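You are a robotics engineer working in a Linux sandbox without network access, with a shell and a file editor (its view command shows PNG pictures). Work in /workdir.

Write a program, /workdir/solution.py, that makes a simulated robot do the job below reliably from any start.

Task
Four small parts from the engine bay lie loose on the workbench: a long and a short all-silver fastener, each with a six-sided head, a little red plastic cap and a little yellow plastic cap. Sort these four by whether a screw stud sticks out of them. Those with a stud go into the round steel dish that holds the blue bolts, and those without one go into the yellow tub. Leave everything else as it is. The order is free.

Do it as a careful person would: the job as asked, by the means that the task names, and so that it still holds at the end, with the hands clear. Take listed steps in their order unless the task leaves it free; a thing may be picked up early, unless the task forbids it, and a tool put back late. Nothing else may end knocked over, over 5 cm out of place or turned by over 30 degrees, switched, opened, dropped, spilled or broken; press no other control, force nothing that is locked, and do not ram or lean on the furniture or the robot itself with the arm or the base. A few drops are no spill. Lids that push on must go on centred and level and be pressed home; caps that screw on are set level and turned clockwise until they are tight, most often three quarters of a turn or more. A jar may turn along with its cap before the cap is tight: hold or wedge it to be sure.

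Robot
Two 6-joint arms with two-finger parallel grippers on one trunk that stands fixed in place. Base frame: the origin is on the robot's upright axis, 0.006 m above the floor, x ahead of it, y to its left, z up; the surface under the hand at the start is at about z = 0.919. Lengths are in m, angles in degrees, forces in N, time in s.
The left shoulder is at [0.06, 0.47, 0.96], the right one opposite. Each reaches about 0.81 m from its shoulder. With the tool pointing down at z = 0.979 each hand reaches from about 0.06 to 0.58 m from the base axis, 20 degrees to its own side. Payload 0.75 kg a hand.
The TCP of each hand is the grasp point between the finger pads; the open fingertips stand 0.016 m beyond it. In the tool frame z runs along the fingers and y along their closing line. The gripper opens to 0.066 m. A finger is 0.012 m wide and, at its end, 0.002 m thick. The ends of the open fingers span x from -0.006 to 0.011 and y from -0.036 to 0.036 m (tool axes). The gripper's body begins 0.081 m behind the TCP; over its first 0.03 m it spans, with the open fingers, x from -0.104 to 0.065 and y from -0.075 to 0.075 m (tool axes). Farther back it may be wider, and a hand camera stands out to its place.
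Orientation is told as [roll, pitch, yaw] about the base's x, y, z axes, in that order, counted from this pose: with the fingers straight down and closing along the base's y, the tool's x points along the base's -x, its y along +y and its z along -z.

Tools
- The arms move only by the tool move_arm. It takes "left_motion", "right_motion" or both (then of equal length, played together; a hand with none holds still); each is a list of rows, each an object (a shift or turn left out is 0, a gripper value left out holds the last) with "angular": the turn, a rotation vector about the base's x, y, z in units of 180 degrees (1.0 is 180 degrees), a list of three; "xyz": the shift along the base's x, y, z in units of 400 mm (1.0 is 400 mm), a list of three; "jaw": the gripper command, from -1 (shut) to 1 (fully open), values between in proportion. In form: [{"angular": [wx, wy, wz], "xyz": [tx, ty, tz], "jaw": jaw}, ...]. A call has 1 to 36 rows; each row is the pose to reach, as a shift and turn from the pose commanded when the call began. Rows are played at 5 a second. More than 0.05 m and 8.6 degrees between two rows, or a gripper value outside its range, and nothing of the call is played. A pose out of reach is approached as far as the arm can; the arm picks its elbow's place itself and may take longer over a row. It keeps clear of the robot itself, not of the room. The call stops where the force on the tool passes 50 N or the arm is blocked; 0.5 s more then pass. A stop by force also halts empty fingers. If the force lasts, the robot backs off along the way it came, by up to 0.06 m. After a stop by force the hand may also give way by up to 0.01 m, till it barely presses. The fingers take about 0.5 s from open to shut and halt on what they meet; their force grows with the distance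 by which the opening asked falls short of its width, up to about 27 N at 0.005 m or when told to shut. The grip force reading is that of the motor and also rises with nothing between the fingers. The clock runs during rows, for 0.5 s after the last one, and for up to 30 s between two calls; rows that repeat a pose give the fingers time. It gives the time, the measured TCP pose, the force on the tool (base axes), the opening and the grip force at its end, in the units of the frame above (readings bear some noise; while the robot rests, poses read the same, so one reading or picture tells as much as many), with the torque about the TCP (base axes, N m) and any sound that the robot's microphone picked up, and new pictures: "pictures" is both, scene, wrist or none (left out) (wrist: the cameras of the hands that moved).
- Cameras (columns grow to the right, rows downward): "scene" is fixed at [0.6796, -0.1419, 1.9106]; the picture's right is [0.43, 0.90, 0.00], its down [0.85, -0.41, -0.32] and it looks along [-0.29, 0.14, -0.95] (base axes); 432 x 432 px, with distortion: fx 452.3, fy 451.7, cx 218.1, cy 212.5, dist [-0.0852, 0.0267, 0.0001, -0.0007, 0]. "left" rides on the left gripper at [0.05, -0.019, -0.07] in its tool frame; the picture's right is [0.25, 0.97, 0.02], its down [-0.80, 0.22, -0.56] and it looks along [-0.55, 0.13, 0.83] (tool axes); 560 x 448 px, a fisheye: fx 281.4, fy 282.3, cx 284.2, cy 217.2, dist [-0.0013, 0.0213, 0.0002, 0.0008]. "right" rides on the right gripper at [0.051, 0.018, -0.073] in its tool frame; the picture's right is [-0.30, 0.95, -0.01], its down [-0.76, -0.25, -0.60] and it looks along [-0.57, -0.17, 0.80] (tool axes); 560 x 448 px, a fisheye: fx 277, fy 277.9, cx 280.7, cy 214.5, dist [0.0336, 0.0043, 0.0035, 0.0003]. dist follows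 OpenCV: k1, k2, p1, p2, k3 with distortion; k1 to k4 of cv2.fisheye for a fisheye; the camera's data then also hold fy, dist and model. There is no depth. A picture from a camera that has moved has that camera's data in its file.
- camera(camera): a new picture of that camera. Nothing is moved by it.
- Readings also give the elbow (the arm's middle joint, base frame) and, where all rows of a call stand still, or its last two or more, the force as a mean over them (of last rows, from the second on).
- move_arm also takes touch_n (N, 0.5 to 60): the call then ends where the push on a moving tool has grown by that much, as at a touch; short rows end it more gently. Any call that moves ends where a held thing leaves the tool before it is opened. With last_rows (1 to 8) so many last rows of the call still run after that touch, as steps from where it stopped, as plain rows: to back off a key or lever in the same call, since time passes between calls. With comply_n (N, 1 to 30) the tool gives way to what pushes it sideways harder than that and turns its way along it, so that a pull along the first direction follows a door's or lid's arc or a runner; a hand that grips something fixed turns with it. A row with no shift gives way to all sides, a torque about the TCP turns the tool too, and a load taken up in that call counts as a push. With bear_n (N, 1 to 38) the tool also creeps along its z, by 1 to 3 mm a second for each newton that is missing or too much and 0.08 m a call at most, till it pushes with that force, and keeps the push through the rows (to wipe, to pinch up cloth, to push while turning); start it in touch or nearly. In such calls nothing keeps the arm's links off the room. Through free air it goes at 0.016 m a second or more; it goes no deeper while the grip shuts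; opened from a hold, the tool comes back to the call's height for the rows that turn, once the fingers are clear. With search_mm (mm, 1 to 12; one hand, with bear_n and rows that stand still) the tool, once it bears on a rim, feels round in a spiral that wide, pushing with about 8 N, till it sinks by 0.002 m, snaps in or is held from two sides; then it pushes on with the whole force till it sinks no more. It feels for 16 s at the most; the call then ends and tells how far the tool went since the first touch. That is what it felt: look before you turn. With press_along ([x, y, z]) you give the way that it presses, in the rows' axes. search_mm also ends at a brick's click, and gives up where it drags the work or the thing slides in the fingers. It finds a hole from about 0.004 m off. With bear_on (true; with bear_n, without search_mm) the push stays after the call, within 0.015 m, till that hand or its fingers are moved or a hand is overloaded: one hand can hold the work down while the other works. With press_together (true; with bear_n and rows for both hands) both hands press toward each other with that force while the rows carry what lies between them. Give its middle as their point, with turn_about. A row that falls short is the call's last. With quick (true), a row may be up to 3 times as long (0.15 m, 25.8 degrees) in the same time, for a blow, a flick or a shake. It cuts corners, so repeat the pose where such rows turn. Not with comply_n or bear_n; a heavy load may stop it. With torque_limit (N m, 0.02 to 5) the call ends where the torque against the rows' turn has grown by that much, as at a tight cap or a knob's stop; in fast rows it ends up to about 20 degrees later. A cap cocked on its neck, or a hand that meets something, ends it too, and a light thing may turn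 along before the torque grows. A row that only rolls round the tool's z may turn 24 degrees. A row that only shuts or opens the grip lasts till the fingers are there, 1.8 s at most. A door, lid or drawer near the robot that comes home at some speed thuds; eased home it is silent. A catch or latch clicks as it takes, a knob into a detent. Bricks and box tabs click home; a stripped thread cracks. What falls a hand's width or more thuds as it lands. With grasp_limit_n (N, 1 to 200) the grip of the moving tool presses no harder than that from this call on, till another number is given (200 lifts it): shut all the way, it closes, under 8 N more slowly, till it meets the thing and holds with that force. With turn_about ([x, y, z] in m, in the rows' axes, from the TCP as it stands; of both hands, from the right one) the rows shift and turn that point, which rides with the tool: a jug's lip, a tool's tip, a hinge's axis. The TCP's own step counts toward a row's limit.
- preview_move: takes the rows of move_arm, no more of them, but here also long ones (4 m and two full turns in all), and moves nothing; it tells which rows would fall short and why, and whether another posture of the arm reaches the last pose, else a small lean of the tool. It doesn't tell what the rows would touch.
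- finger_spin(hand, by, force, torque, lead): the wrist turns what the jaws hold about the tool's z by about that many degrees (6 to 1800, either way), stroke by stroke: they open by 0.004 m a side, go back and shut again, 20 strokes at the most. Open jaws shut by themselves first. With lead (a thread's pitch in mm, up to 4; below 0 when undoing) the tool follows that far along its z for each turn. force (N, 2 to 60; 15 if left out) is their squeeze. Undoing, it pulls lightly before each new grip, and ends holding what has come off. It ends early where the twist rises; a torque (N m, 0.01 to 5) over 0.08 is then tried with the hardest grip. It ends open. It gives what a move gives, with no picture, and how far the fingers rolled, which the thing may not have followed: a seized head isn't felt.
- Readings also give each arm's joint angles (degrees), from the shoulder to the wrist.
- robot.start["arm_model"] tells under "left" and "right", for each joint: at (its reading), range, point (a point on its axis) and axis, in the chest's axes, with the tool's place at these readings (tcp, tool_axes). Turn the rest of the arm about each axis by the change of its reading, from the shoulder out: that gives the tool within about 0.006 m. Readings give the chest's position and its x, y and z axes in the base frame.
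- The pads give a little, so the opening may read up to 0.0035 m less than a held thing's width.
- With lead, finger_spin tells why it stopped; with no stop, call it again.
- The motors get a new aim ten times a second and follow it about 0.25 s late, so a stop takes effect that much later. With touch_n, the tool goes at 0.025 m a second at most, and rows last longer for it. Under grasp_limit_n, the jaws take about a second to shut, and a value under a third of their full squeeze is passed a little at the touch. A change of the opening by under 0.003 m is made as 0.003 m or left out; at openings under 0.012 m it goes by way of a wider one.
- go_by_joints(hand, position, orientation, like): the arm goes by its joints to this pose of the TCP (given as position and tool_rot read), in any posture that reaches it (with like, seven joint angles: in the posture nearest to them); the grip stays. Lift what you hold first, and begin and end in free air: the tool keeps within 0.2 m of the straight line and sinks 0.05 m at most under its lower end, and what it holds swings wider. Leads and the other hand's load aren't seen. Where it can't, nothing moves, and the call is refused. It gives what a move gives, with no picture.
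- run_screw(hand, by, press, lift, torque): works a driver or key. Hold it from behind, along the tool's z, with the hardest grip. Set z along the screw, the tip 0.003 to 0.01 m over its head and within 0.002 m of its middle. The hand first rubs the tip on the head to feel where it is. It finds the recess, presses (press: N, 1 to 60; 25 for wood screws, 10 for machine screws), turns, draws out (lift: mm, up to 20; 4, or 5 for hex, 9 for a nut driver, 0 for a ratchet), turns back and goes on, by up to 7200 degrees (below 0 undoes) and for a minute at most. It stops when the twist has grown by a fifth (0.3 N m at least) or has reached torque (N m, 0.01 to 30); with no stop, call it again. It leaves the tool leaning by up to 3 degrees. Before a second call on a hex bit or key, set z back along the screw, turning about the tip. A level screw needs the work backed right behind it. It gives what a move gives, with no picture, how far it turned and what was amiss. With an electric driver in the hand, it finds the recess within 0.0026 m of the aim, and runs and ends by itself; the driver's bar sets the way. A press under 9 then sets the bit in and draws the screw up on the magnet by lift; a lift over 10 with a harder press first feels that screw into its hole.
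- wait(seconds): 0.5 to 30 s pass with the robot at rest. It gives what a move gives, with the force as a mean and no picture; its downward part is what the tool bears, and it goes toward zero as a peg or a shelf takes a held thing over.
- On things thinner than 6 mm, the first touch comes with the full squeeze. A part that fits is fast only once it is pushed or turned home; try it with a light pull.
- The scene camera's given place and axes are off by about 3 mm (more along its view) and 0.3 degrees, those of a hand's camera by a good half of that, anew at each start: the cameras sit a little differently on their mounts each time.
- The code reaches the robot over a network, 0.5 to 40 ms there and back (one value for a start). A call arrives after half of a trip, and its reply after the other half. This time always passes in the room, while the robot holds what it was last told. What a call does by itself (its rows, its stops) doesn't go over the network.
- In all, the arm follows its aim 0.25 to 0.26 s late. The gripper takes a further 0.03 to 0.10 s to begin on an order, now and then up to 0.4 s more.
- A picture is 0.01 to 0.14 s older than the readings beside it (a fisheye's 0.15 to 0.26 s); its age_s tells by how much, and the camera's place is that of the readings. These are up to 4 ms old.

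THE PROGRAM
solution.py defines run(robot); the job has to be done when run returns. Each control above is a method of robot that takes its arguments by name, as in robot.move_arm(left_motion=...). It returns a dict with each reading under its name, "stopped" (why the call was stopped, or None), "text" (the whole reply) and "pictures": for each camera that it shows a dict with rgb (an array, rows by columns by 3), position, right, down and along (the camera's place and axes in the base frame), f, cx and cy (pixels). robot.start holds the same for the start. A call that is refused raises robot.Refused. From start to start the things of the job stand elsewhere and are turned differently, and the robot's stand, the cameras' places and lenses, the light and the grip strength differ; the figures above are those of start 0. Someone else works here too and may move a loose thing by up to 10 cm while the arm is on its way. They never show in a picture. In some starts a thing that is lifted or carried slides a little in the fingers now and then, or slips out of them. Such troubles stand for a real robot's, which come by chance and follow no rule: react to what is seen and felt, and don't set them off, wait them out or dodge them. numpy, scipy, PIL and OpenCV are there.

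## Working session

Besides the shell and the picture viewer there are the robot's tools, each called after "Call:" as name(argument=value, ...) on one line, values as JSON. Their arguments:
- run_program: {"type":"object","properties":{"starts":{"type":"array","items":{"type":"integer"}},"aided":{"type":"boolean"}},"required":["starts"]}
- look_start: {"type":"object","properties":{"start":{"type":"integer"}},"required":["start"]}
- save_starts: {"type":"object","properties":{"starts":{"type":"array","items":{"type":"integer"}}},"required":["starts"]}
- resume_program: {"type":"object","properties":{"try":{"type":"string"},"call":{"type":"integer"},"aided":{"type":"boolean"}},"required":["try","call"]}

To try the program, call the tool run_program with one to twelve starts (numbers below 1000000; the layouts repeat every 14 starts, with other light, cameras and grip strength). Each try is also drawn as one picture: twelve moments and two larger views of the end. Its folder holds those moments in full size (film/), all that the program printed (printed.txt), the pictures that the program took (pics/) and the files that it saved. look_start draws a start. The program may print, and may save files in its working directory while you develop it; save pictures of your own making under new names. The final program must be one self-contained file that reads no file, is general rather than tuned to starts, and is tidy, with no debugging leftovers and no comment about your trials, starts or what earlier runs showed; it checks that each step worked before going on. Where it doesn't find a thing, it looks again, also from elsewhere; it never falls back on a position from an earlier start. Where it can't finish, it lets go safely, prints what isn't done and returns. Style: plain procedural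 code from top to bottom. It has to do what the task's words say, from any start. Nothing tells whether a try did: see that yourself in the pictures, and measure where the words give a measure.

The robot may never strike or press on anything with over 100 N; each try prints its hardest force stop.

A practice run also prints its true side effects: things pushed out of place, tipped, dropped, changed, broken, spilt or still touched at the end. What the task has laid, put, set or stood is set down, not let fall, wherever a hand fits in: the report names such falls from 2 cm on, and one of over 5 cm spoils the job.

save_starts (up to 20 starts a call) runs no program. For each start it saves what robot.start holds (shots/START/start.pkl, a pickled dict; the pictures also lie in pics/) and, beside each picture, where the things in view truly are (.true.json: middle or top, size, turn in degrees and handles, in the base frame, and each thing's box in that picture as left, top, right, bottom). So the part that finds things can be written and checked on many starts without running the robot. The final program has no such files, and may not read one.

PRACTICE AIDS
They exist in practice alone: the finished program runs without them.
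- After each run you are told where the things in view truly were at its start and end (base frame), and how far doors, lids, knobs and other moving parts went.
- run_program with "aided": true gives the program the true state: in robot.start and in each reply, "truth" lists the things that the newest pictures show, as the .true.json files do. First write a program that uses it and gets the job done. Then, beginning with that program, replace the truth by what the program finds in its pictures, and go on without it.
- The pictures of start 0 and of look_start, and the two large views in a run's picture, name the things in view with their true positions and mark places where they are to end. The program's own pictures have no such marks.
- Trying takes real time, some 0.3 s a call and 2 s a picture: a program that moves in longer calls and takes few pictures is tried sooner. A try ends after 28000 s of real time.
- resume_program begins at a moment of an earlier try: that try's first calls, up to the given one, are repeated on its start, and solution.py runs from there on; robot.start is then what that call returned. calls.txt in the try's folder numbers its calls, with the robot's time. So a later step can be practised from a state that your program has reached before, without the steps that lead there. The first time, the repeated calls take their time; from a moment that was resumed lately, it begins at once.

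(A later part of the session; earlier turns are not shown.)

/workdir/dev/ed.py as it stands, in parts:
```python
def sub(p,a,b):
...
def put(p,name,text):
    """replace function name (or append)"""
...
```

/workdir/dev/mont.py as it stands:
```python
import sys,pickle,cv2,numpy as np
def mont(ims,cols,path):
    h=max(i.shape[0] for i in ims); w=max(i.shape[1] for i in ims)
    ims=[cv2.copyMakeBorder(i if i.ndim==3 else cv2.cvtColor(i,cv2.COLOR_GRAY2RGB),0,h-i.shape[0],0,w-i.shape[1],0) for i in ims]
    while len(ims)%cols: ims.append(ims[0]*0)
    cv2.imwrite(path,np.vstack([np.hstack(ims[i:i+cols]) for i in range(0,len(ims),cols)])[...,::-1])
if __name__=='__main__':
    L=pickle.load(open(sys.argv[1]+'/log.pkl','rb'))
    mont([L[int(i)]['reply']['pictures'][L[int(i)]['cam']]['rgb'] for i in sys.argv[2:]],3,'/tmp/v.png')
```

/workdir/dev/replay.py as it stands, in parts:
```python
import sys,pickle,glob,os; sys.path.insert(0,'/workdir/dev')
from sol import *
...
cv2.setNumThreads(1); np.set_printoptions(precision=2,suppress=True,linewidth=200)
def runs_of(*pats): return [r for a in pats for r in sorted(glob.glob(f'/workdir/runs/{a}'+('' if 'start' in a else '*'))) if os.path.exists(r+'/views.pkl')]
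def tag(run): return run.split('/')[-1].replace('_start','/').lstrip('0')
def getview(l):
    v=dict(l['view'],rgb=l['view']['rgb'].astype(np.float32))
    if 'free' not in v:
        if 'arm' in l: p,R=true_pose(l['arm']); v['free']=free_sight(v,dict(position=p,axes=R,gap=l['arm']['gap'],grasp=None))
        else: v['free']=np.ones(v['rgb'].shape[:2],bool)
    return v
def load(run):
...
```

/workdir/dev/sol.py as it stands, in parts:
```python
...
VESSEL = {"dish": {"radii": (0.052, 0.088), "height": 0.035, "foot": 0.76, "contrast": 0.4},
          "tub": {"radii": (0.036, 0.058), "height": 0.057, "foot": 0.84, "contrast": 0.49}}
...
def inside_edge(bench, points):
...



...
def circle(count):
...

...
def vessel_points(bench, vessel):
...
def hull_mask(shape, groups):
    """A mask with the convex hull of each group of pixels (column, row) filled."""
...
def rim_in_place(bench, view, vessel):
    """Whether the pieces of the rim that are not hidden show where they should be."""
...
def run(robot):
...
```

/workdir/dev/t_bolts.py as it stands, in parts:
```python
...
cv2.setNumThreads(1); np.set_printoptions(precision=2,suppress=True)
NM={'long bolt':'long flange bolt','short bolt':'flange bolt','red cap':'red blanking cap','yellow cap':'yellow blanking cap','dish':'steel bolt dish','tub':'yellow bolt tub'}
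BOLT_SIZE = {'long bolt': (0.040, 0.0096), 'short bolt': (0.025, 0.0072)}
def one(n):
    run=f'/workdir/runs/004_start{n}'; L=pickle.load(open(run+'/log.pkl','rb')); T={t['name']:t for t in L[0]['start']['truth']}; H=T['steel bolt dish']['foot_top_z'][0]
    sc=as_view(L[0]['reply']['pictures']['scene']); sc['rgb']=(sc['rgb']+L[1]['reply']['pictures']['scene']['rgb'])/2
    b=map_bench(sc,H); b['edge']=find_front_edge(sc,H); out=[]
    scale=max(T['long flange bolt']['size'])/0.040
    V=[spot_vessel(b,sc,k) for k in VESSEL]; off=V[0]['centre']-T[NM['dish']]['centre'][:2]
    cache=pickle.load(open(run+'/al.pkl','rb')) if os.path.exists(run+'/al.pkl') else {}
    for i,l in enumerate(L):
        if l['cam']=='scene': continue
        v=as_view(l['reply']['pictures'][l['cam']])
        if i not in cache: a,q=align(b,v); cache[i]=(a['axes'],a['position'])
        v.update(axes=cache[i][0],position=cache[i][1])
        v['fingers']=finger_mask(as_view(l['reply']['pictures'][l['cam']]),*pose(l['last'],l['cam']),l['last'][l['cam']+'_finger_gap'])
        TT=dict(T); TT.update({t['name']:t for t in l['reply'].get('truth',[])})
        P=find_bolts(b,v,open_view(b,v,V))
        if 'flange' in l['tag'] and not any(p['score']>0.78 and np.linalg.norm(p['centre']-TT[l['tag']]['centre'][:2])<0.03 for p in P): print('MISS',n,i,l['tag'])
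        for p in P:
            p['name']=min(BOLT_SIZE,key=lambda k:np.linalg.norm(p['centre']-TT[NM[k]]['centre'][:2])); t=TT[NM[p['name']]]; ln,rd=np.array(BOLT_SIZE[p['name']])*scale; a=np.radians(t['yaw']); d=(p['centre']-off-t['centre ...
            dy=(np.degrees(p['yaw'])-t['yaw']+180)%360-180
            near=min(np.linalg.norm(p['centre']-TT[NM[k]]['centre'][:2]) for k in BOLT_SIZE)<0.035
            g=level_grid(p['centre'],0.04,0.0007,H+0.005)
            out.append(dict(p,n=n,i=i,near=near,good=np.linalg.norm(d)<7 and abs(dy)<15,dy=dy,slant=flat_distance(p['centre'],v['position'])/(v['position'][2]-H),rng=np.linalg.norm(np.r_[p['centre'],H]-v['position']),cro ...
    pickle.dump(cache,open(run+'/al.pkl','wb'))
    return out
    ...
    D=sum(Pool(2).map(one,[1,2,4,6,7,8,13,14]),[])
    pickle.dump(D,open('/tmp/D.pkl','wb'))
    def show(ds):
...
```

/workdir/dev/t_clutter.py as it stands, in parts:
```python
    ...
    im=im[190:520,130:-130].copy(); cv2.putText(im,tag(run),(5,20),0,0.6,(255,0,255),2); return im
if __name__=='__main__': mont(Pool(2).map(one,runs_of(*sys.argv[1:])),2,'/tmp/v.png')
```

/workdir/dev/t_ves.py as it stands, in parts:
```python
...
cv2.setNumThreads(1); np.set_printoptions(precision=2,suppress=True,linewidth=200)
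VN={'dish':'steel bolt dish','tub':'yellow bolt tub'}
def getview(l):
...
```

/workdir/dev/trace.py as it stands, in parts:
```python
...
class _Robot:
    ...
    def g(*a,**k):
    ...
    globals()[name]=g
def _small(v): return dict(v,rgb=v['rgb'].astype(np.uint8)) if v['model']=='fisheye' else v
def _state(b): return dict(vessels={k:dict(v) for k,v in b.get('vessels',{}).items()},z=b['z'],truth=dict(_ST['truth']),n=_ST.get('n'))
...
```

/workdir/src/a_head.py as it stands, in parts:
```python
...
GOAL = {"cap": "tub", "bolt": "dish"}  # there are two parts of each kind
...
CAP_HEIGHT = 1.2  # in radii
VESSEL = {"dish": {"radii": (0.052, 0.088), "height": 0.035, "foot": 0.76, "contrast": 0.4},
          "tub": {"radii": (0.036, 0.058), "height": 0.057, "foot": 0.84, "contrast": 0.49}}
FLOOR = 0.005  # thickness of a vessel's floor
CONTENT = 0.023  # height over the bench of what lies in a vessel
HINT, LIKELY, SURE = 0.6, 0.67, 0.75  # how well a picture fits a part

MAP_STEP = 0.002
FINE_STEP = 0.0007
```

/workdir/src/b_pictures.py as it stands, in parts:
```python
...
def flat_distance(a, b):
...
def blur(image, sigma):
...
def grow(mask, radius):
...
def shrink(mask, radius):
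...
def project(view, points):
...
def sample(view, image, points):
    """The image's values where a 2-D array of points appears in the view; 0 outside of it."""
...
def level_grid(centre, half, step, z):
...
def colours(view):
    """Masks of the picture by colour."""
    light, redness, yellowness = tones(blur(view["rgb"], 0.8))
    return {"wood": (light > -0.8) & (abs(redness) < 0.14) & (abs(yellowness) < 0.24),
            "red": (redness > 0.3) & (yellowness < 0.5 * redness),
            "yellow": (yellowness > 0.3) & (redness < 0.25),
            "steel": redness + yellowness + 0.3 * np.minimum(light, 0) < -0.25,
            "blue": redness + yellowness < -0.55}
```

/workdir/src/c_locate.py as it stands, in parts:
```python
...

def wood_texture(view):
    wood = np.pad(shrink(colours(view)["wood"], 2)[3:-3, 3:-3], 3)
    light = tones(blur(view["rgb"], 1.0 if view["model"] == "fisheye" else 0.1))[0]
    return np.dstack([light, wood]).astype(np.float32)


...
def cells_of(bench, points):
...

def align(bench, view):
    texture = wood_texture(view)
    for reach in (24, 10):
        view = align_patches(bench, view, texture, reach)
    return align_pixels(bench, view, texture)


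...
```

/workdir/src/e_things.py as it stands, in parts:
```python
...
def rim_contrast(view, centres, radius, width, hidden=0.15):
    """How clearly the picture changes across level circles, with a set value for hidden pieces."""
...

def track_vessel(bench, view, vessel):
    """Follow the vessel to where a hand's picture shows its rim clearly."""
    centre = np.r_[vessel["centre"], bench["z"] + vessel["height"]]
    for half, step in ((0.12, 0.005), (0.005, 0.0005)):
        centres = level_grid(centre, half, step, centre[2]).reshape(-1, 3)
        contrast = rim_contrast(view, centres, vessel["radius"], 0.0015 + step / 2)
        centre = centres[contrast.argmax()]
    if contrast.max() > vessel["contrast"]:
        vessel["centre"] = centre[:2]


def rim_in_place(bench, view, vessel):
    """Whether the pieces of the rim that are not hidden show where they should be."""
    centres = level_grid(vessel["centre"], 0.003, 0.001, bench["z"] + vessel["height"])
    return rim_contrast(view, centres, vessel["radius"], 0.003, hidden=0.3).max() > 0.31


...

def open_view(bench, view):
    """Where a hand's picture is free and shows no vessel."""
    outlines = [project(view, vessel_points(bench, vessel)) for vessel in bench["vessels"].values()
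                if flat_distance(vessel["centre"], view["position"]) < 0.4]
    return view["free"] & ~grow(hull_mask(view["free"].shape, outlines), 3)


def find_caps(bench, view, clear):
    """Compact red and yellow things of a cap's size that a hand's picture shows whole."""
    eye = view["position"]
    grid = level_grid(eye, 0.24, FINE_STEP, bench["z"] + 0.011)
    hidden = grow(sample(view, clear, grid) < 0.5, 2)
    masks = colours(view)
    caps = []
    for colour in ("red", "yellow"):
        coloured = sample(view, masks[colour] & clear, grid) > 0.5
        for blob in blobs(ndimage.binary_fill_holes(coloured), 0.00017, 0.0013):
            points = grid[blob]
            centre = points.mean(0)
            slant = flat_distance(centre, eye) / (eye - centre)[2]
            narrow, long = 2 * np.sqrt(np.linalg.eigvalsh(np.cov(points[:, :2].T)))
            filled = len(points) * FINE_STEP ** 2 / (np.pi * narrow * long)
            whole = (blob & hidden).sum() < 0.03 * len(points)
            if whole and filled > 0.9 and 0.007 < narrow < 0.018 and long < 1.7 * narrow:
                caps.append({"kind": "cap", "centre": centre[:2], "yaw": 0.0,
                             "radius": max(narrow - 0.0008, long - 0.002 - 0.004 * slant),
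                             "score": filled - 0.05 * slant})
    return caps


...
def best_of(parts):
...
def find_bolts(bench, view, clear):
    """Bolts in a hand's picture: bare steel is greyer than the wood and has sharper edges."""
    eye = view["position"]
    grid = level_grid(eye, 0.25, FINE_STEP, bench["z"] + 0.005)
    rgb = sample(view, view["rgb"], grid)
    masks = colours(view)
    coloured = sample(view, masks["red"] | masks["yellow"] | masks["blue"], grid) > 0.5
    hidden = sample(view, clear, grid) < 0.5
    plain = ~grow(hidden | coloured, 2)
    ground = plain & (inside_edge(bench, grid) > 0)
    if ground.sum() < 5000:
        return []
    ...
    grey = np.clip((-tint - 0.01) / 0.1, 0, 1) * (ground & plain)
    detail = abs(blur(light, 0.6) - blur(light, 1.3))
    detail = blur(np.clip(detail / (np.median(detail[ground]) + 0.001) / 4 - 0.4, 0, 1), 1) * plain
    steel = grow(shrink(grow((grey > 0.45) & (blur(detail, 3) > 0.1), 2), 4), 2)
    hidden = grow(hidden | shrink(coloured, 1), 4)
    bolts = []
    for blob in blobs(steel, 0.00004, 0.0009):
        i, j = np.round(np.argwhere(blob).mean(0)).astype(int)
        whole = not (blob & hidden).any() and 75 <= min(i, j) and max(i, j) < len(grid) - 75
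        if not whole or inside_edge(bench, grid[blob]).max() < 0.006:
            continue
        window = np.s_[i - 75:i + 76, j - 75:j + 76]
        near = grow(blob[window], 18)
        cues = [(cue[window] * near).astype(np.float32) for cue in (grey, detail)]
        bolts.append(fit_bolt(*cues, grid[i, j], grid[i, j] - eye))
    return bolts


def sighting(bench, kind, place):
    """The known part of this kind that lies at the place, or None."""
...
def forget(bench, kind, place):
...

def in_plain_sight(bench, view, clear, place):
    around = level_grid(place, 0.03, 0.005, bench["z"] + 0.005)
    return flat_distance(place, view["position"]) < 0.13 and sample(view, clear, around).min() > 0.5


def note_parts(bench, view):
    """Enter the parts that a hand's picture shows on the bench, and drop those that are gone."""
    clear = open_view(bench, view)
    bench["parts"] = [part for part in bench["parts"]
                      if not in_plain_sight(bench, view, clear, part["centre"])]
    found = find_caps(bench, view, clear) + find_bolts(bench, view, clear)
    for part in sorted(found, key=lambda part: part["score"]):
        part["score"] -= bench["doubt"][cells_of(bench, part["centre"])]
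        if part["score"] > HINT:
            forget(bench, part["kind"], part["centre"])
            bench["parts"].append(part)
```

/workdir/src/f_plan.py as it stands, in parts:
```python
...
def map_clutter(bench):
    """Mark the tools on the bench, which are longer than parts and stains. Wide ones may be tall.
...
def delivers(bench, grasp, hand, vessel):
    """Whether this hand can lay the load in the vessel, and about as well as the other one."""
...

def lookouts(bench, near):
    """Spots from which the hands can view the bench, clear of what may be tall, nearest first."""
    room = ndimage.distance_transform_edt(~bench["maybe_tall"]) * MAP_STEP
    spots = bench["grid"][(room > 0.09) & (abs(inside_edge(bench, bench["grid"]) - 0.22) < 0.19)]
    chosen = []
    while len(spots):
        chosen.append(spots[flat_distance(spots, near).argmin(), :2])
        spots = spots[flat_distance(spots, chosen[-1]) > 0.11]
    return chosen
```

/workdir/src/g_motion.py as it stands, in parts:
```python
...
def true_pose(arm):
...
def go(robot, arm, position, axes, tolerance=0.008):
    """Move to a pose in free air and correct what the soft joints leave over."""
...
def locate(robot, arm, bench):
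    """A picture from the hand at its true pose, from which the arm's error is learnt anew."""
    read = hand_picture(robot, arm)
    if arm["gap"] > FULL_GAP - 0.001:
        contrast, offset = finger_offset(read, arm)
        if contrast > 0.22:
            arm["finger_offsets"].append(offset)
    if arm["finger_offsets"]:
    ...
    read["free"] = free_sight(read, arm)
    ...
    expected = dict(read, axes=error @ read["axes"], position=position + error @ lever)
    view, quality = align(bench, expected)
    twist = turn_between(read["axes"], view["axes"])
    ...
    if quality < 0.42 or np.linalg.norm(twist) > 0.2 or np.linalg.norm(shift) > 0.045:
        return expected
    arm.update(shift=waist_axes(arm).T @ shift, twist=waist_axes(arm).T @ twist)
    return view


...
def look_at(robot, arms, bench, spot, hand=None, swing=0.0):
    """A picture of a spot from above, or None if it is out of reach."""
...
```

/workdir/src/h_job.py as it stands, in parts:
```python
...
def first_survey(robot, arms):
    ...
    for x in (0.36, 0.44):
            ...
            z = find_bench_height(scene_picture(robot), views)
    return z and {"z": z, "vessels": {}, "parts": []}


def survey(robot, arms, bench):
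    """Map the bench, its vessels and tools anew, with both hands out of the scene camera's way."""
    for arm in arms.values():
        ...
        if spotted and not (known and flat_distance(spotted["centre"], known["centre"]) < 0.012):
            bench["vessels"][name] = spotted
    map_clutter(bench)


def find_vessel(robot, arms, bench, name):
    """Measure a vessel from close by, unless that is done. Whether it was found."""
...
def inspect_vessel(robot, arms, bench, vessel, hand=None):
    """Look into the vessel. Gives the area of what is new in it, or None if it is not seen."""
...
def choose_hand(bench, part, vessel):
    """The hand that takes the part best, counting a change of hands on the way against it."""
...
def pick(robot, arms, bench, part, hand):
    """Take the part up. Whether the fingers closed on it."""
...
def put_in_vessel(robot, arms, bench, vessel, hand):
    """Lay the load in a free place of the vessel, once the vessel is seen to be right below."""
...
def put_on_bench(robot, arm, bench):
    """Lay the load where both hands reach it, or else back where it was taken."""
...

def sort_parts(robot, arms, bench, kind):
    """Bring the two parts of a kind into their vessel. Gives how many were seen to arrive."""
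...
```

View /tmp/v.png

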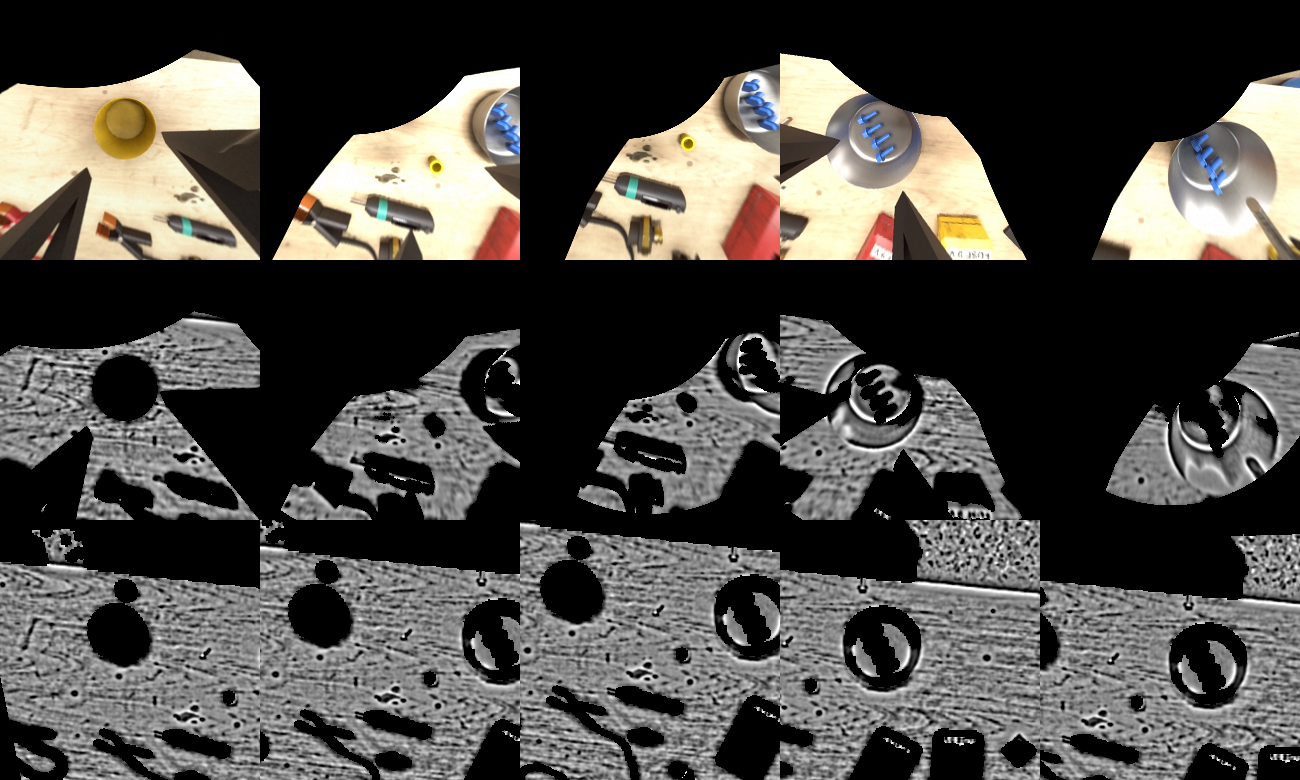

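```bash
cd /workdir && cat > /tmp/e.py <<'EOF'
import sys; sys.path.insert(0,'/workdir/dev')
from ed import *
put('b_pictures.py','as_view','''
def unclipped(rgb):
    """The picture with its overexposed channels filled in as they would be on wood."""
    clipped = rgb > 250
    sound = rgb[blur(rgb, 1.5).max(2) < 245]
    wood = np.median(sound[sound[:, 1] >= np.percentile(sound[:, 1], 85)], axis=0)
    return np.where(clipped, np.maximum(rgb, rgb[..., 2:] * wood / wood[2]), rgb).astype(np.float32)


def as_view(picture):
    axes = np.array([picture["right"], picture["down"], picture["along"]]).T
    return dict(picture, axes=Rotation.from_matrix(axes).as_matrix(),
                position=np.array(picture["position"]), rgb=unclipped(picture["rgb"]),
                free=np.ones(picture["rgb"].shape[:2], bool))
''')
sub('c_locate.py','''def wood_texture(view):
    wood = np.pad(shrink(colours(view)["wood"], 2)[3:-3, 3:-3], 3)''','''def wood_texture(view, clear=True):
    wood = np.pad(shrink(colours(view)["wood"] & clear, 2)[3:-3, 3:-3], 3)''')
sub('c_locate.py','''def align(bench, view):
    texture = wood_texture(view)''','''def align(bench, view, clear=True):
    texture = wood_texture(view, clear)''')
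sub('g_motion.py','align(bench, expected)','align(bench, expected, open_view(bench, expected))')
put('e_things.py','track_vessel','''
def track_vessel(bench, view, vessel):
    """Follow the vessel to where a hand's picture shows its rim clearly and from close by."""
    centre = np.r_[vessel["centre"], bench["z"] + vessel["height"]]
    for half, step in ((0.12, 0.005), (0.005, 0.0005)):
        centres = level_grid(centre, half, step, centre[2]).reshape(-1, 3)
        contrast = rim_contrast(view, centres, vessel["radius"], 0.0015 + step / 2)
        centre = centres[contrast.argmax()]
    inside = centre + np.multiply.outer(np.arange(0.002, vessel["radius"], 0.002), circle(90))
    marked = sample(view, colours(view)[vessel["mark"]] & view["free"], inside).mean()
    if (contrast.max() > vessel["contrast"] and marked > vessel["marked"]
            and flat_distance(centre, view["position"]) < 0.22):
        vessel["centre"] = centre[:2]
    return centre, contrast.max(), marked
''')
sub('a_head.py','''"foot": 0.76, "contrast": 0.4},''','''"foot": 0.76,
                   "contrast": 0.4, "mark": "blue", "marked": 0.02},''')
sub('a_head.py','''"foot": 0.84, "contrast": 0.49}}''','''"foot": 0.84,
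                  "contrast": 0.45, "mark": "yellow", "marked": 0.4}}''')
sub('a_head.py','0.6, 0.67, 0.75','0.6, 0.68, 0.79')
put('e_things.py','open_view','''
def open_view(bench, view):
    """Where a picture is free and shows no vessel."""
    outlines = [project(view, vessel_points(bench, vessel)) for vessel in bench["vessels"].values()
                if (np.r_[vessel["centre"], bench["z"]] - view["position"]) @ view["axes"][:, 2] > 0.05]
    return view["free"] & ~grow(hull_mask(view["free"].shape, outlines), 3)


def fine_grid(view, z):
    """A fine grid over as much of the bench as the view shows well."""
    if view["model"] == "fisheye":
        return level_grid(view["position"], 0.25, FINE_STEP, z)
    return level_grid((0.48, 0), (0.32, 0.62), FINE_STEP, z)
''')
sub('e_things.py','level_grid(eye, 0.24, FINE_STEP, bench["z"] + 0.011)','fine_grid(view, bench["z"] + 0.011)')
sub('e_things.py','level_grid(eye, 0.25, FINE_STEP, bench["z"] + 0.005)','fine_grid(view, bench["z"] + 0.005)')
s=open('/workdir/dev/trace.py').read(); s=s.replace("v['rgb'].astype(np.uint8)","v['rgb'].clip(0,255).astype(np.uint8)"); open('/workdir/dev/trace.py','w').write(s)
s=open('/workdir/dev/replay.py').read(); s=s.replace("rgb=l['view']['rgb'].astype(np.float32)","rgb=unclipped(l['view']['rgb'].clip(0,255))"); open('/workdir/dev/replay.py','w').write(s)
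EOF
python /tmp/e.py && dev/build.sh dev/trace.py; python -c "
import json,glob
print({json.load(open(f)).get('model') for f in glob.glob('shots/*/pics/000_scene.json')},{json.load(open(f)).get('model') for f in glob.glob('shots/*/pics/000_left.json')})"
cat > dev/t_parts.py <<'EOF'
from replay import *
KIND={'long flange bolt':'bolt','flange bolt':'bolt','red blanking cap':'cap','yellow blanking cap':'cap'}
VN={'dish':'steel bolt dish','tub':'yellow bolt tub'}
def one(run):
    b,L=load(run); T=L[0]['truth']; out=[]; ves=[]; H=T['steel bolt dish']['foot_top_z'][0]
    for k in VN: b['vessels'][k].update({x:L[3]['vessels'][k][x] for x in('centre','radius','height')})
    offs={k:b['vessels'][k]['centre']-L[3]['truth'][VN[k]]['centre'][:2] for k in VN}; off=(offs['dish']+offs['tub'])/2
    for i,l in enumerate(L):
        TT=l['truth']; scene='arm' not in l
        if (scene and i) or TT[VN['tub']].get('tilt',0)>10 or TT[VN['tub']]['centre'][2]>H+0.04: continue
        if i and 'arm' in L[i-1] and np.allclose(L[i-1]['arm']['position'],l['arm']['position'],atol=0.002): continue
        v=getview(l)
        for k in VN: b['vessels'][k]['centre']=TT[VN[k]]['centre'][:2]+offs[k]
        if not scene and l['arm']['gap']<0.06: continue
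        clear=open_view(b,v); F=find_caps(b,v,clear)+find_bolts(b,v,clear)
        for p in F: p['f']=p.get('f',[])+[b['doubt'][cells_of(b,p['centre'])]]; p['score']-=p['f'][-1]
        P=None if scene else true_pose(l['arm'])
        def aimed(c):
            if scene: return True
            r=(np.r_[c,b['z']]-P[0])@P[1]; return abs(r[1])<0.03 and -0.03<r[0]<0.05
        def rec(p,**k): out.append(dict(p,scene=scene,tag=tag(run)+f'/{i}',crop=sample(v,v['rgb'],level_grid(p['centre'],0.04,0.0007,b['z']+0.005)).clip(0,255).astype(np.uint8),**k))
        for n,kind in KIND.items():
            t=TT[n]; c=t['centre'][:2]+off; a=np.radians(t['yaw'])
            if kind=='bolt': c=c-0.23*t['size'][0]*np.array([np.cos(a),np.sin(a)])
            if t['centre'][2]>H+0.02 or any(flat_distance(c,x['centre'])<x['radius'] for x in b['vessels'].values()): continue
            near=[p for p in F if p['kind']==kind and flat_distance(p['centre'],c)<0.03]; F=[p for p in F if not any(p is q for q in near)]
            p=best_of(near)
            if p is None:
                if aimed(c): rec(dict(kind=kind,centre=c,score=0),cls='miss',aim=True)
                continue
            dy=(np.degrees(p['yaw'])-t['yaw']+180)%360-180 if kind=='bolt' else 0
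            rec(p,cls='good' if scene or flat_distance(p['centre'],c)<0.008 and abs(dy)<15 else 'bad',aim=aimed(c),dy=dy,ds=1000*(p.get('length',2*p.get('radius',0))-t['size'][0]))
        for p in F: rec(p,cls='false',aim=aimed(p['centre']))
    return out
if __name__=='__main__':
    kind=sys.argv[1]; runs=runs_of(*sys.argv[2:])
    if runs: D=sum(Pool(2).map(one,runs,1),[]); pickle.dump(D,open('/tmp/D.pkl','wb'))
    D=[d for d in pickle.load(open('/tmp/D.pkl','rb')) if d['kind']==kind]
    def show(ds):
        r=[]
        for d in ds:
            im=d['crop'].copy(); cv2.putText(im,f"{d['tag']} {d['score']:.2f}{'*' if d['aim'] else ''}",(1,10),0,0.38,(255,0,255),1); cv2.putText(im,' '.join(f"{x:.2f}" for x in d.get('f',[])),(1,110),0,0.33,(0,0,255),1); r.append(im)
        return r+[np.zeros((115,115,3),np.uint8)]*(-len(r)%11)
    for c in('good','miss','false'): print('scene',c,np.round(sorted(d['score'] for d in D if d['scene'] and d['cls']==c and (c!='false' or d['score']>0.55)),2))
    D=[d for d in D if not d['scene']]
    S=lambda c,s=-1:sorted([d for d in D if d['cls']==c],key=lambda d:s*d['score'])
    print({c:len(S(c)) for c in('good','bad','miss','false')}); g=[d for d in S('good',1) if d['aim']]
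    print('aimed',len(g),'yaw sd %.1f size %.1f+-%.1f'%(np.std([d['dy'] for d in g]),np.mean([d['ds'] for d in g]),np.std([d['ds'] for d in g])),'min score',np.round(sorted(d['score'] for d in g)[:10],2))
    mont(show(S('false')[:22])+show(g[:11])+show(S('bad')[:5]+S('miss')[:6]),11,f'/tmp/{kind}.png')
EOF
cd dev; time OMP_NUM_THREADS=1 python t_parts.py bolt 005 006 008 009; python t_parts.py cap; python -c "
import cv2,numpy as np; cv2.imwrite('/tmp/v.png',np.vstack([cv2.imread('/tmp/bolt.png'),cv2.imread('/tmp/cap.png')]))"
```

```text
{'radial'} {'fisheye'}
scene good [0.66 0.74 0.76 0.78 0.81 0.81 0.81 0.81 0.82 0.85 0.86 0.86 0.86 0.87 0.88 0.92 0.92]
scene miss [0 0 0 0 0 0 0 0 0 0 0 0 0 0 0 0 0 0 0 0 0]
scene false [0.56 0.57 0.57 0.58 0.6  0.6  0.62 0.62 0.63 0.65 0.68 0.76]
{'good': 251, 'bad': 10, 'miss': 1, 'false': 285}
aimed 86 yaw sd 2.1 size 0.3+-1.9 min score [0.77 0.77 0.82 0.82 0.82 0.82 0.82 0.82 0.82 0.83]
scene good [0.97 0.97 0.97 0.97 0.97 0.97 0.97 0.97 0.98 0.98 0.98 0.98 0.98 0.98 0.98 0.98 0.98 0.98 0.98 0.98 0.98 0.98 0.98 0.98 0.98 0.99 0.99 0.99 0.99 0.99]
scene miss [0 0 0 0 0 0 0 0]
scene false [0.98]
{'good': 130, 'bad': 0, 'miss': 1, 'false': 14}
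aimed 91 yaw sd 0.0 size 0.0+-0.6 min score [0.92 0.93 0.93 0.93 0.94 0.94 0.95 0.95 0.95 0.95]
real	2m17.863s
user	4m3.988s
sys	0m9.750s
```

View /tmp/v.png

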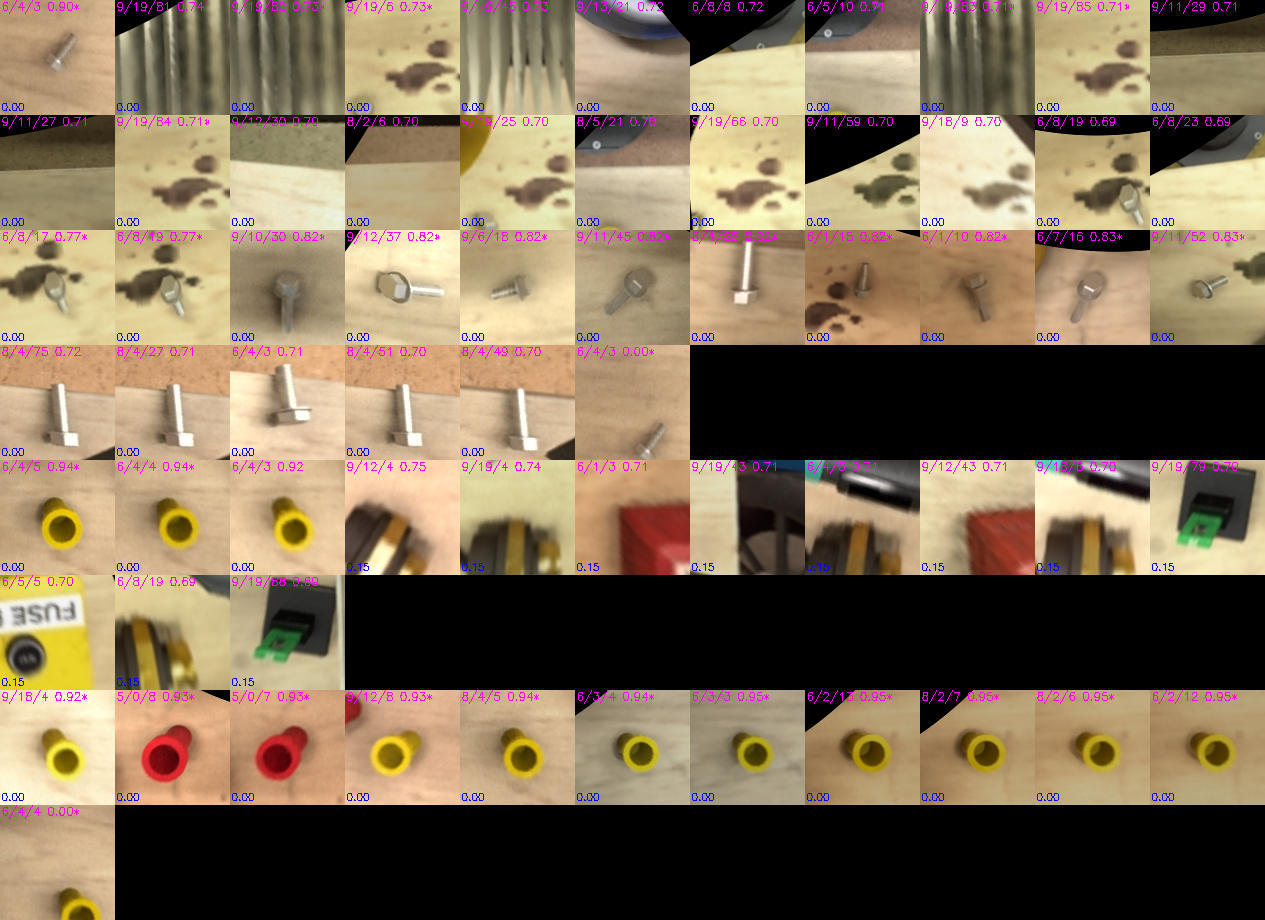

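```bash
cd /workdir && cat > dev/t_ves.py <<'EOF'
from replay import *
VN={'dish':'steel bolt dish','tub':'yellow bolt tub'}
def one(run):
    L=pickle.load(open(run+'/views.pkl','rb')); b={'z':L[0]['z']}; V=L[3]['vessels']; out=[]
    for i,l in enumerate(L):
        if 'arm' not in l: continue
        v=getview(l); p,R=true_pose(l['arm']); aim=p-R[:,2]*(p[2]-l['z'])/R[2,2]
        for k in VN:
            t=l['truth'][VN[k]]; true=V[k]['centre']+np.subtract(t['centre'],L[3]['truth'][VN[k]]['centre'])[:2]
            x=dict(VESSEL[k],**{n:V[k][n] for n in('radius','height')},centre=true)
            c,s,m=track_vessel(b,v,dict(x))
            off=[rim_in_place(b,v,dict(x,centre=true+d*u[:2])) for d in(0.015,0.03,0.06) for u in circle(6)] if flat_distance(aim,true)<0.06 else [0]
            out.append((s,m,flat_distance(c,true)*1000,flat_distance(c,v['position']),flat_distance(aim,true),k=='tub',l['arm']['gap']<0.06,rim_in_place(b,v,x),np.mean(off),int(run.split('start')[1]),i))
    return out
if __name__=='__main__':
    A=np.array(sum(Pool(2).map(one,runs_of(*sys.argv[1:]),1),[]))
    for k in(0,1):
        B=A[A[:,5]==k]; G=B[B[:,4]<0.06]; print('vessel',k,'aimed',len(G),'contrast',np.sort(G[:,0])[:14],'marked',np.sort(G[G[:,2]<8,1])[:8],'in place',G[:,7].mean(),G[G[:,7]==0][:,-2:].tolist(),'falsely',G[:,8].mean())
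        W=B[(B[:,2]>8)&(B[:,3]<0.22)]; print(W[np.argsort(-W[:,0])][:7,[0,1,2,3,9,10]].T)
        N=B[(B[:,4]>0.06)&(B[:,4]<0.12)]; print('near',len(N),((N[:,2]<8)&(N[:,0]>[0.4,0.45][k])&(N[:,1]>[0.02,0.4][k])).mean())
EOF
cd dev; OMP_NUM_THREADS=1 python t_ves.py 008 009
```

```text
vessel 0 aimed 73 contrast [0.35 0.37 0.38 0.39 0.39 0.4  0.4  0.4  0.4  0.42 0.43 0.44 0.45 0.45] marked [0.03 0.04 0.06 0.09 0.11 0.11 0.11 0.11] in place 1.0 [] falsely 0.2990867579908676
[[  0.33   0.28   0.28   0.28   0.28   0.27   0.27]
 [  0.18   0.     0.09   0.33   0.     0.27   0.  ]
 [  8.08 111.15  11.34  10.98 172.55  13.42 124.85]
 [  0.14   0.17   0.17   0.18   0.16   0.18   0.17]
 [ 18.    11.    10.     9.    12.    11.    19.  ]
 [ 31.    44.     4.    41.    43.    32.    37.  ]]
near 30 0.8
vessel 1 aimed 113 contrast [0.25 0.26 0.26 0.26 0.26 0.26 0.27 0.27 0.27 0.28 0.3  0.3  0.35 0.36] marked [0.04 0.04 0.07 0.07 0.08 0.1  0.12 0.15] in place 1.0 [] falsely 0.28220255653883974
[[  0.36   0.36   0.36   0.34   0.33   0.33   0.33]
 [  0.     0.     0.     0.     0.     0.     0.  ]
 [126.58 155.11 151.89  94.61 107.84 111.92  94.62]
 [  0.19   0.14   0.19   0.1    0.14   0.06   0.12]
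 [ 11.    11.     4.    13.     5.    11.    13.  ]
 [ 30.    25.    83.    28.    38.    23.    12.  ]]
near 22 0.6818181818181818
```

```bash
cd /workdir && cat > /tmp/t.py <<'EOF'
import sys; sys.path.insert(0,'/workdir/dev')
from t_ves import *
def vis(v,c,z,R,w):
    C=level_grid(c,0.003,0.001,z); a,b=rim_contrast(v,C,R,w,0),rim_contrast(v,C,R,w,1); return (a/(1-(b-a)+1e-6)).max()
def one(run):
    L=pickle.load(open(run+'/views.pkl','rb')); V=L[3]['vessels']; out=[]
    for i,l in enumerate(L):
        if 'arm' not in l: continue
        p,R=true_pose(l['arm']); aim=p-R[:,2]*(p[2]-l['z'])/R[2,2]
        for k in VN:
            t=l['truth'][VN[k]]; true=V[k]['centre']+np.subtract(t['centre'],L[3]['truth'][VN[k]]['centre'])[:2]
            if flat_distance(aim,true)<0.06:
                v=getview(l); out.append([[vis(v,true+o,l['z']+V[k]['height'],V[k]['radius'],w) for o in [0]+[d*u[:2] for d in(0.015,0.03,0.06) for u in circle(6)]]+[k=='tub'] for w in (0.0015,0.003)])
    return out
A=np.array(sum(Pool(2).map(one,runs_of('008','009'),1),[]))
for w in(0,1):
  for k in(0,1): B=A[A[:,w,-1]==k,w]; print(w,k,np.sort(B[:,0])[:8],np.percentile(B[:,1:-1],[50,80,90,95,99]))
EOF
OMP_NUM_THREADS=1 python /tmp/t.py
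```

```text
0 0 [0.38 0.47 0.52 0.53 0.54 0.55 0.55 0.55] [0.2  0.24 0.26 0.28 0.31]
0 1 [0.53 0.53 0.56 0.56 0.57 0.58 0.58 0.59] [0.19 0.25 0.29 0.32 0.39]
1 0 [0.48 0.5  0.56 0.58 0.58 0.58 0.59 0.59] [0.28 0.33 0.36 0.38 0.43]
1 1 [0.71 0.71 0.72 0.72 0.72 0.72 0.72 0.73] [0.26 0.34 0.39 0.43 0.53]
```

```bash
cd /workdir && cat > /tmp/e.py <<'EOF'
import sys; sys.path.insert(0,'/workdir/dev')
from ed import *
sub('a_head.py','''"foot": 0.76,
                   "contrast": 0.4, "mark": "blue", "marked": 0.02},''','''"foot": 0.76, "mark": "blue"},''')
sub('a_head.py','''"foot": 0.84,
                  "contrast": 0.45, "mark": "yellow", "marked": 0.4}}''','''"foot": 0.84, "mark": "yellow"}}''')
sub('e_things.py','''    if (contrast.max() > vessel["contrast"] and marked > vessel["marked"]
            and flat_distance(centre, view["position"]) < 0.22):
        vessel["centre"] = centre[:2]
    return centre, contrast.max(), marked
''','''    if contrast.max() > 0.37 and marked > 0.03 and flat_distance(centre, view["position"]) < 0.22:
        vessel["centre"] = centre[:2]
''')
sub('e_things.py','hidden=0.3).max() > 0.31','hidden=0.43).max() > 0.44')
sub('b_pictures.py','(yellowness > 0.3) & (redness < 0.25)','(yellowness > 0.3) & (redness < 0.25) & (redness > -0.4)')
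sub('e_things.py','''    caps = []
    for colour''','''    not_wood = sample(view, ~masks["wood"] & clear, grid)
    caps = []
    for colour''')
sub('e_things.py','''                caps.append({"kind"''','''                crowded = not_wood[grow(blob, 14) & ~grow(blob, 8)].mean()
                caps.append({"kind"''')
sub('e_things.py','filled - 0.05 * slant}','filled - 0.05 * slant - 0.3 * crowded}')
sub('e_things.py',"that a hand's picture shows whole.","that the picture shows whole on the wood.")
sub('e_things.py',"Bolts in a hand's picture:","Bolts in a picture:")
sub('e_things.py','''        whole = not (blob & hidden).any() and 75 <= min(i, j) and max(i, j) < len(grid) - 75
''','''        whole = not (blob & hidden).any() and min(i, j, *np.subtract(blob.shape, (i, j))) > 75
''')
put('e_things.py','in_plain_sight','''
def in_plain_sight(bench, view, clear, place):
    around = level_grid(place, 0.03, 0.005, bench["z"] + 0.005)
    close = np.linalg.norm(around - view["position"], axis=2).max() < 0.25
    return close and sample(view, clear, around).min() > 0.5
''')
put('e_things.py','note_parts','''
def note_parts(bench, view):
    """Enter the parts that the picture shows on the bench, and drop those that are gone."""
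    clear = open_view(bench, view)
    bench["parts"] = [part for part in bench["parts"]
                      if not in_plain_sight(bench, view, clear, part["centre"])]
    found = find_caps(bench, view, clear) + find_bolts(bench, view, clear)
    for part in sorted(found, key=lambda part: part["score"]):
        failures = sum(flat_distance(place, part["centre"]) < 0.02 for place in bench["failures"])
        doubt = max(bench["doubt"][cells_of(bench, part["centre"])], view.get("doubt", 0))
        part["score"] -= doubt + 0.05 * failures
        if part["score"] > HINT:
            forget(bench, part["kind"], part["centre"])
            bench["parts"].append(part)
''')
sub('g_motion.py','''        return expected
''','''        return dict(expected, doubt=0.1)
''')
sub('a_head.py','0.6, 0.68, 0.79','0.6, 0.68, 0.76')
put('f_plan.py','lookouts','''
def lookouts(bench, near):
    """Spots from which the hands can view the bench, clear of what may be tall, nearest first."""
    room = ndimage.distance_transform_edt(~bench["maybe_tall"]) * MAP_STEP
    inside = inside_edge(bench, bench["grid"])
    rows = (inside > 0) & (inside < 0.4) & (abs(inside % 0.11 - 0.03) < MAP_STEP)
    spots, chosen = bench["grid"][rows & (room > 0.09), :2], []
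    while len(spots):
        chosen.append(spots[flat_distance(spots, near).argmin()])
        spots = spots[flat_distance(spots, chosen[-1]) > 0.105]
    return chosen
''')
sub('h_job.py','"vessels": {}, "parts": []}','"vessels": {}, "parts": [], "failures": []}')
sub('h_job.py','''            bench["vessels"][name] = spotted
    map_clutter(bench)
''','''            bench["vessels"][name] = spotted
    map_clutter(bench)
    note_parts(bench, scene)
''')
sub('h_job.py','Map the bench, its vessels and tools anew','Map the bench and what is on it anew')
put('h_job.py','search','''
def search(robot, arms, bench, kind, spots, needed, swing=0.0):
    """A part that fits well from right above, or None. Hints are followed first, then the spots."""
    passed = []
    while True:
        hints = [part["centre"] for part in sorted(bench["parts"], key=lambda part: -part["score"])
                 if part["kind"] == kind and (spots or part["score"] > needed)]
        left = [spot for spot in hints + spots
                if all(flat_distance(spot, other) > 0.02 for other in passed)]
        if not left:
            return None
        passed.append(left[0])
        forget(bench, kind, left[0])
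        look_at(robot, arms, bench, left[0], swing=swing)
        part = sighting(bench, kind, left[0])
        if part and part["score"] > needed:
            return part
''')
put('h_job.py','sort_parts','''
def transfer(robot, arms, bench, part, vessel):
    """Carry the part into the vessel or toward it. Gives where it was let go, or None."""
    hand = choose_hand(bench, part, vessel)
    if not hand or not pick(robot, arms, bench, part, hand):
        bench["failures"].append(part["centre"])
        return None
    arm = arms[hand]
    if arm["grasp"] and delivers(bench, arm["grasp"], hand, vessel):
        put_in_vessel(robot, arms, bench, vessel, hand)
    if arm["grasp"]:
        put_on_bench(robot, arm, bench)
    return arm["let_go_at"]


def has_arrived(robot, arms, bench, vessel, place):
    """Look where a part was let go. Whether it shows in the vessel."""
    if flat_distance(place, vessel["centre"]) < vessel["radius"] + 0.04:
        return (inspect_vessel(robot, arms, bench, vessel) or 0) > 0.00005
    look_at(robot, arms, bench, place)
    return False


def sort_parts(robot, arms, bench, kind):
    """Bring the two parts of a kind into their vessel. Gives how many were seen to arrive."""
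    arrived, near = 0, None
    for _ in range(16):
        survey(robot, arms, bench)
        found = {name: find_vessel(robot, arms, bench, name) for name in VESSEL}
        if not found[GOAL[kind]]:
            print(f"The {GOAL[kind]} was not found.")
            break
        vessel = bench["vessels"][GOAL[kind]]
        if near is None:
            near = np.mean([other["centre"] for other in bench["vessels"].values()], axis=0)
        spots = lookouts(bench, near) if arrived < 2 else []
        part = search(robot, arms, bench, kind, spots, SURE)
        if spots and not part:
            part = search(robot, arms, bench, kind, spots, LIKELY, swing=0.9)
        if not part:
            break
        near = transfer(robot, arms, bench, part, vessel)
        if near is None:
            near = part["centre"]
        elif has_arrived(robot, arms, bench, vessel, near):
            arrived, near = arrived + 1, None
    return arrived
''')
EOF
python /tmp/e.py && dev/build.sh dev/trace.py && cat > /tmp/t.py <<'EOF'
import sys; sys.path.insert(0,'/workdir/dev')
from replay import *
b,L=load('/workdir/runs/009_start18')
for i in (1,2,4,5,6,14,16,17,30,31):
    v=getview(L[i]); print(i,round(L[i]['q'],2),round(align(b,v,open_view(b,v))[1],2),end=' | ')
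EOF
OMP_NUM_THREADS=1 python /tmp/t.py; cd dev;  OMP_NUM_THREADS=1 python t_parts.py cap 008 009; python - <<'EOF'
import pickle
print(sorted([(round(d['score'],2),d['tag']) for d in pickle.load(open('/tmp/D.pkl','rb')) if d['kind']=='cap' and d['cls']=='false'])[-5:])
EOF
```

```text
1 0.61 0.85 | 2 0.83 0.83 | 4 0.55 0.7 | 5 0.46 0.72 | 6 0.35 0.7 | 14 0.5 0.74 | 16 0.49 0.74 | 17 0.48 0.81 | 30 0.4 0.71 | 31 0.21 0.69 | scene good [0.97 0.97 0.97 0.97 0.97 0.97 0.98 0.98 0.98 0.98 0.98 0.98 0.98 0.98 0.98 0.98 0.99 0.99]
scene miss [0 0 0 0]
scene false []
{'good': 89, 'bad': 0, 'miss': 0, 'false': 5}
aimed 65 yaw sd 0.0 size 0.0+-0.6 min score [0.92 0.93 0.94 0.95 0.95 0.95 0.96 0.96 0.96 0.96]
[(np.float64(0.51), '9/19/43'), (np.float64(0.59), '9/18/6'), (np.float64(0.63), '9/12/4'), (np.float64(0.65), '9/19/4'), (np.float64(0.71), '9/12/43')]
```

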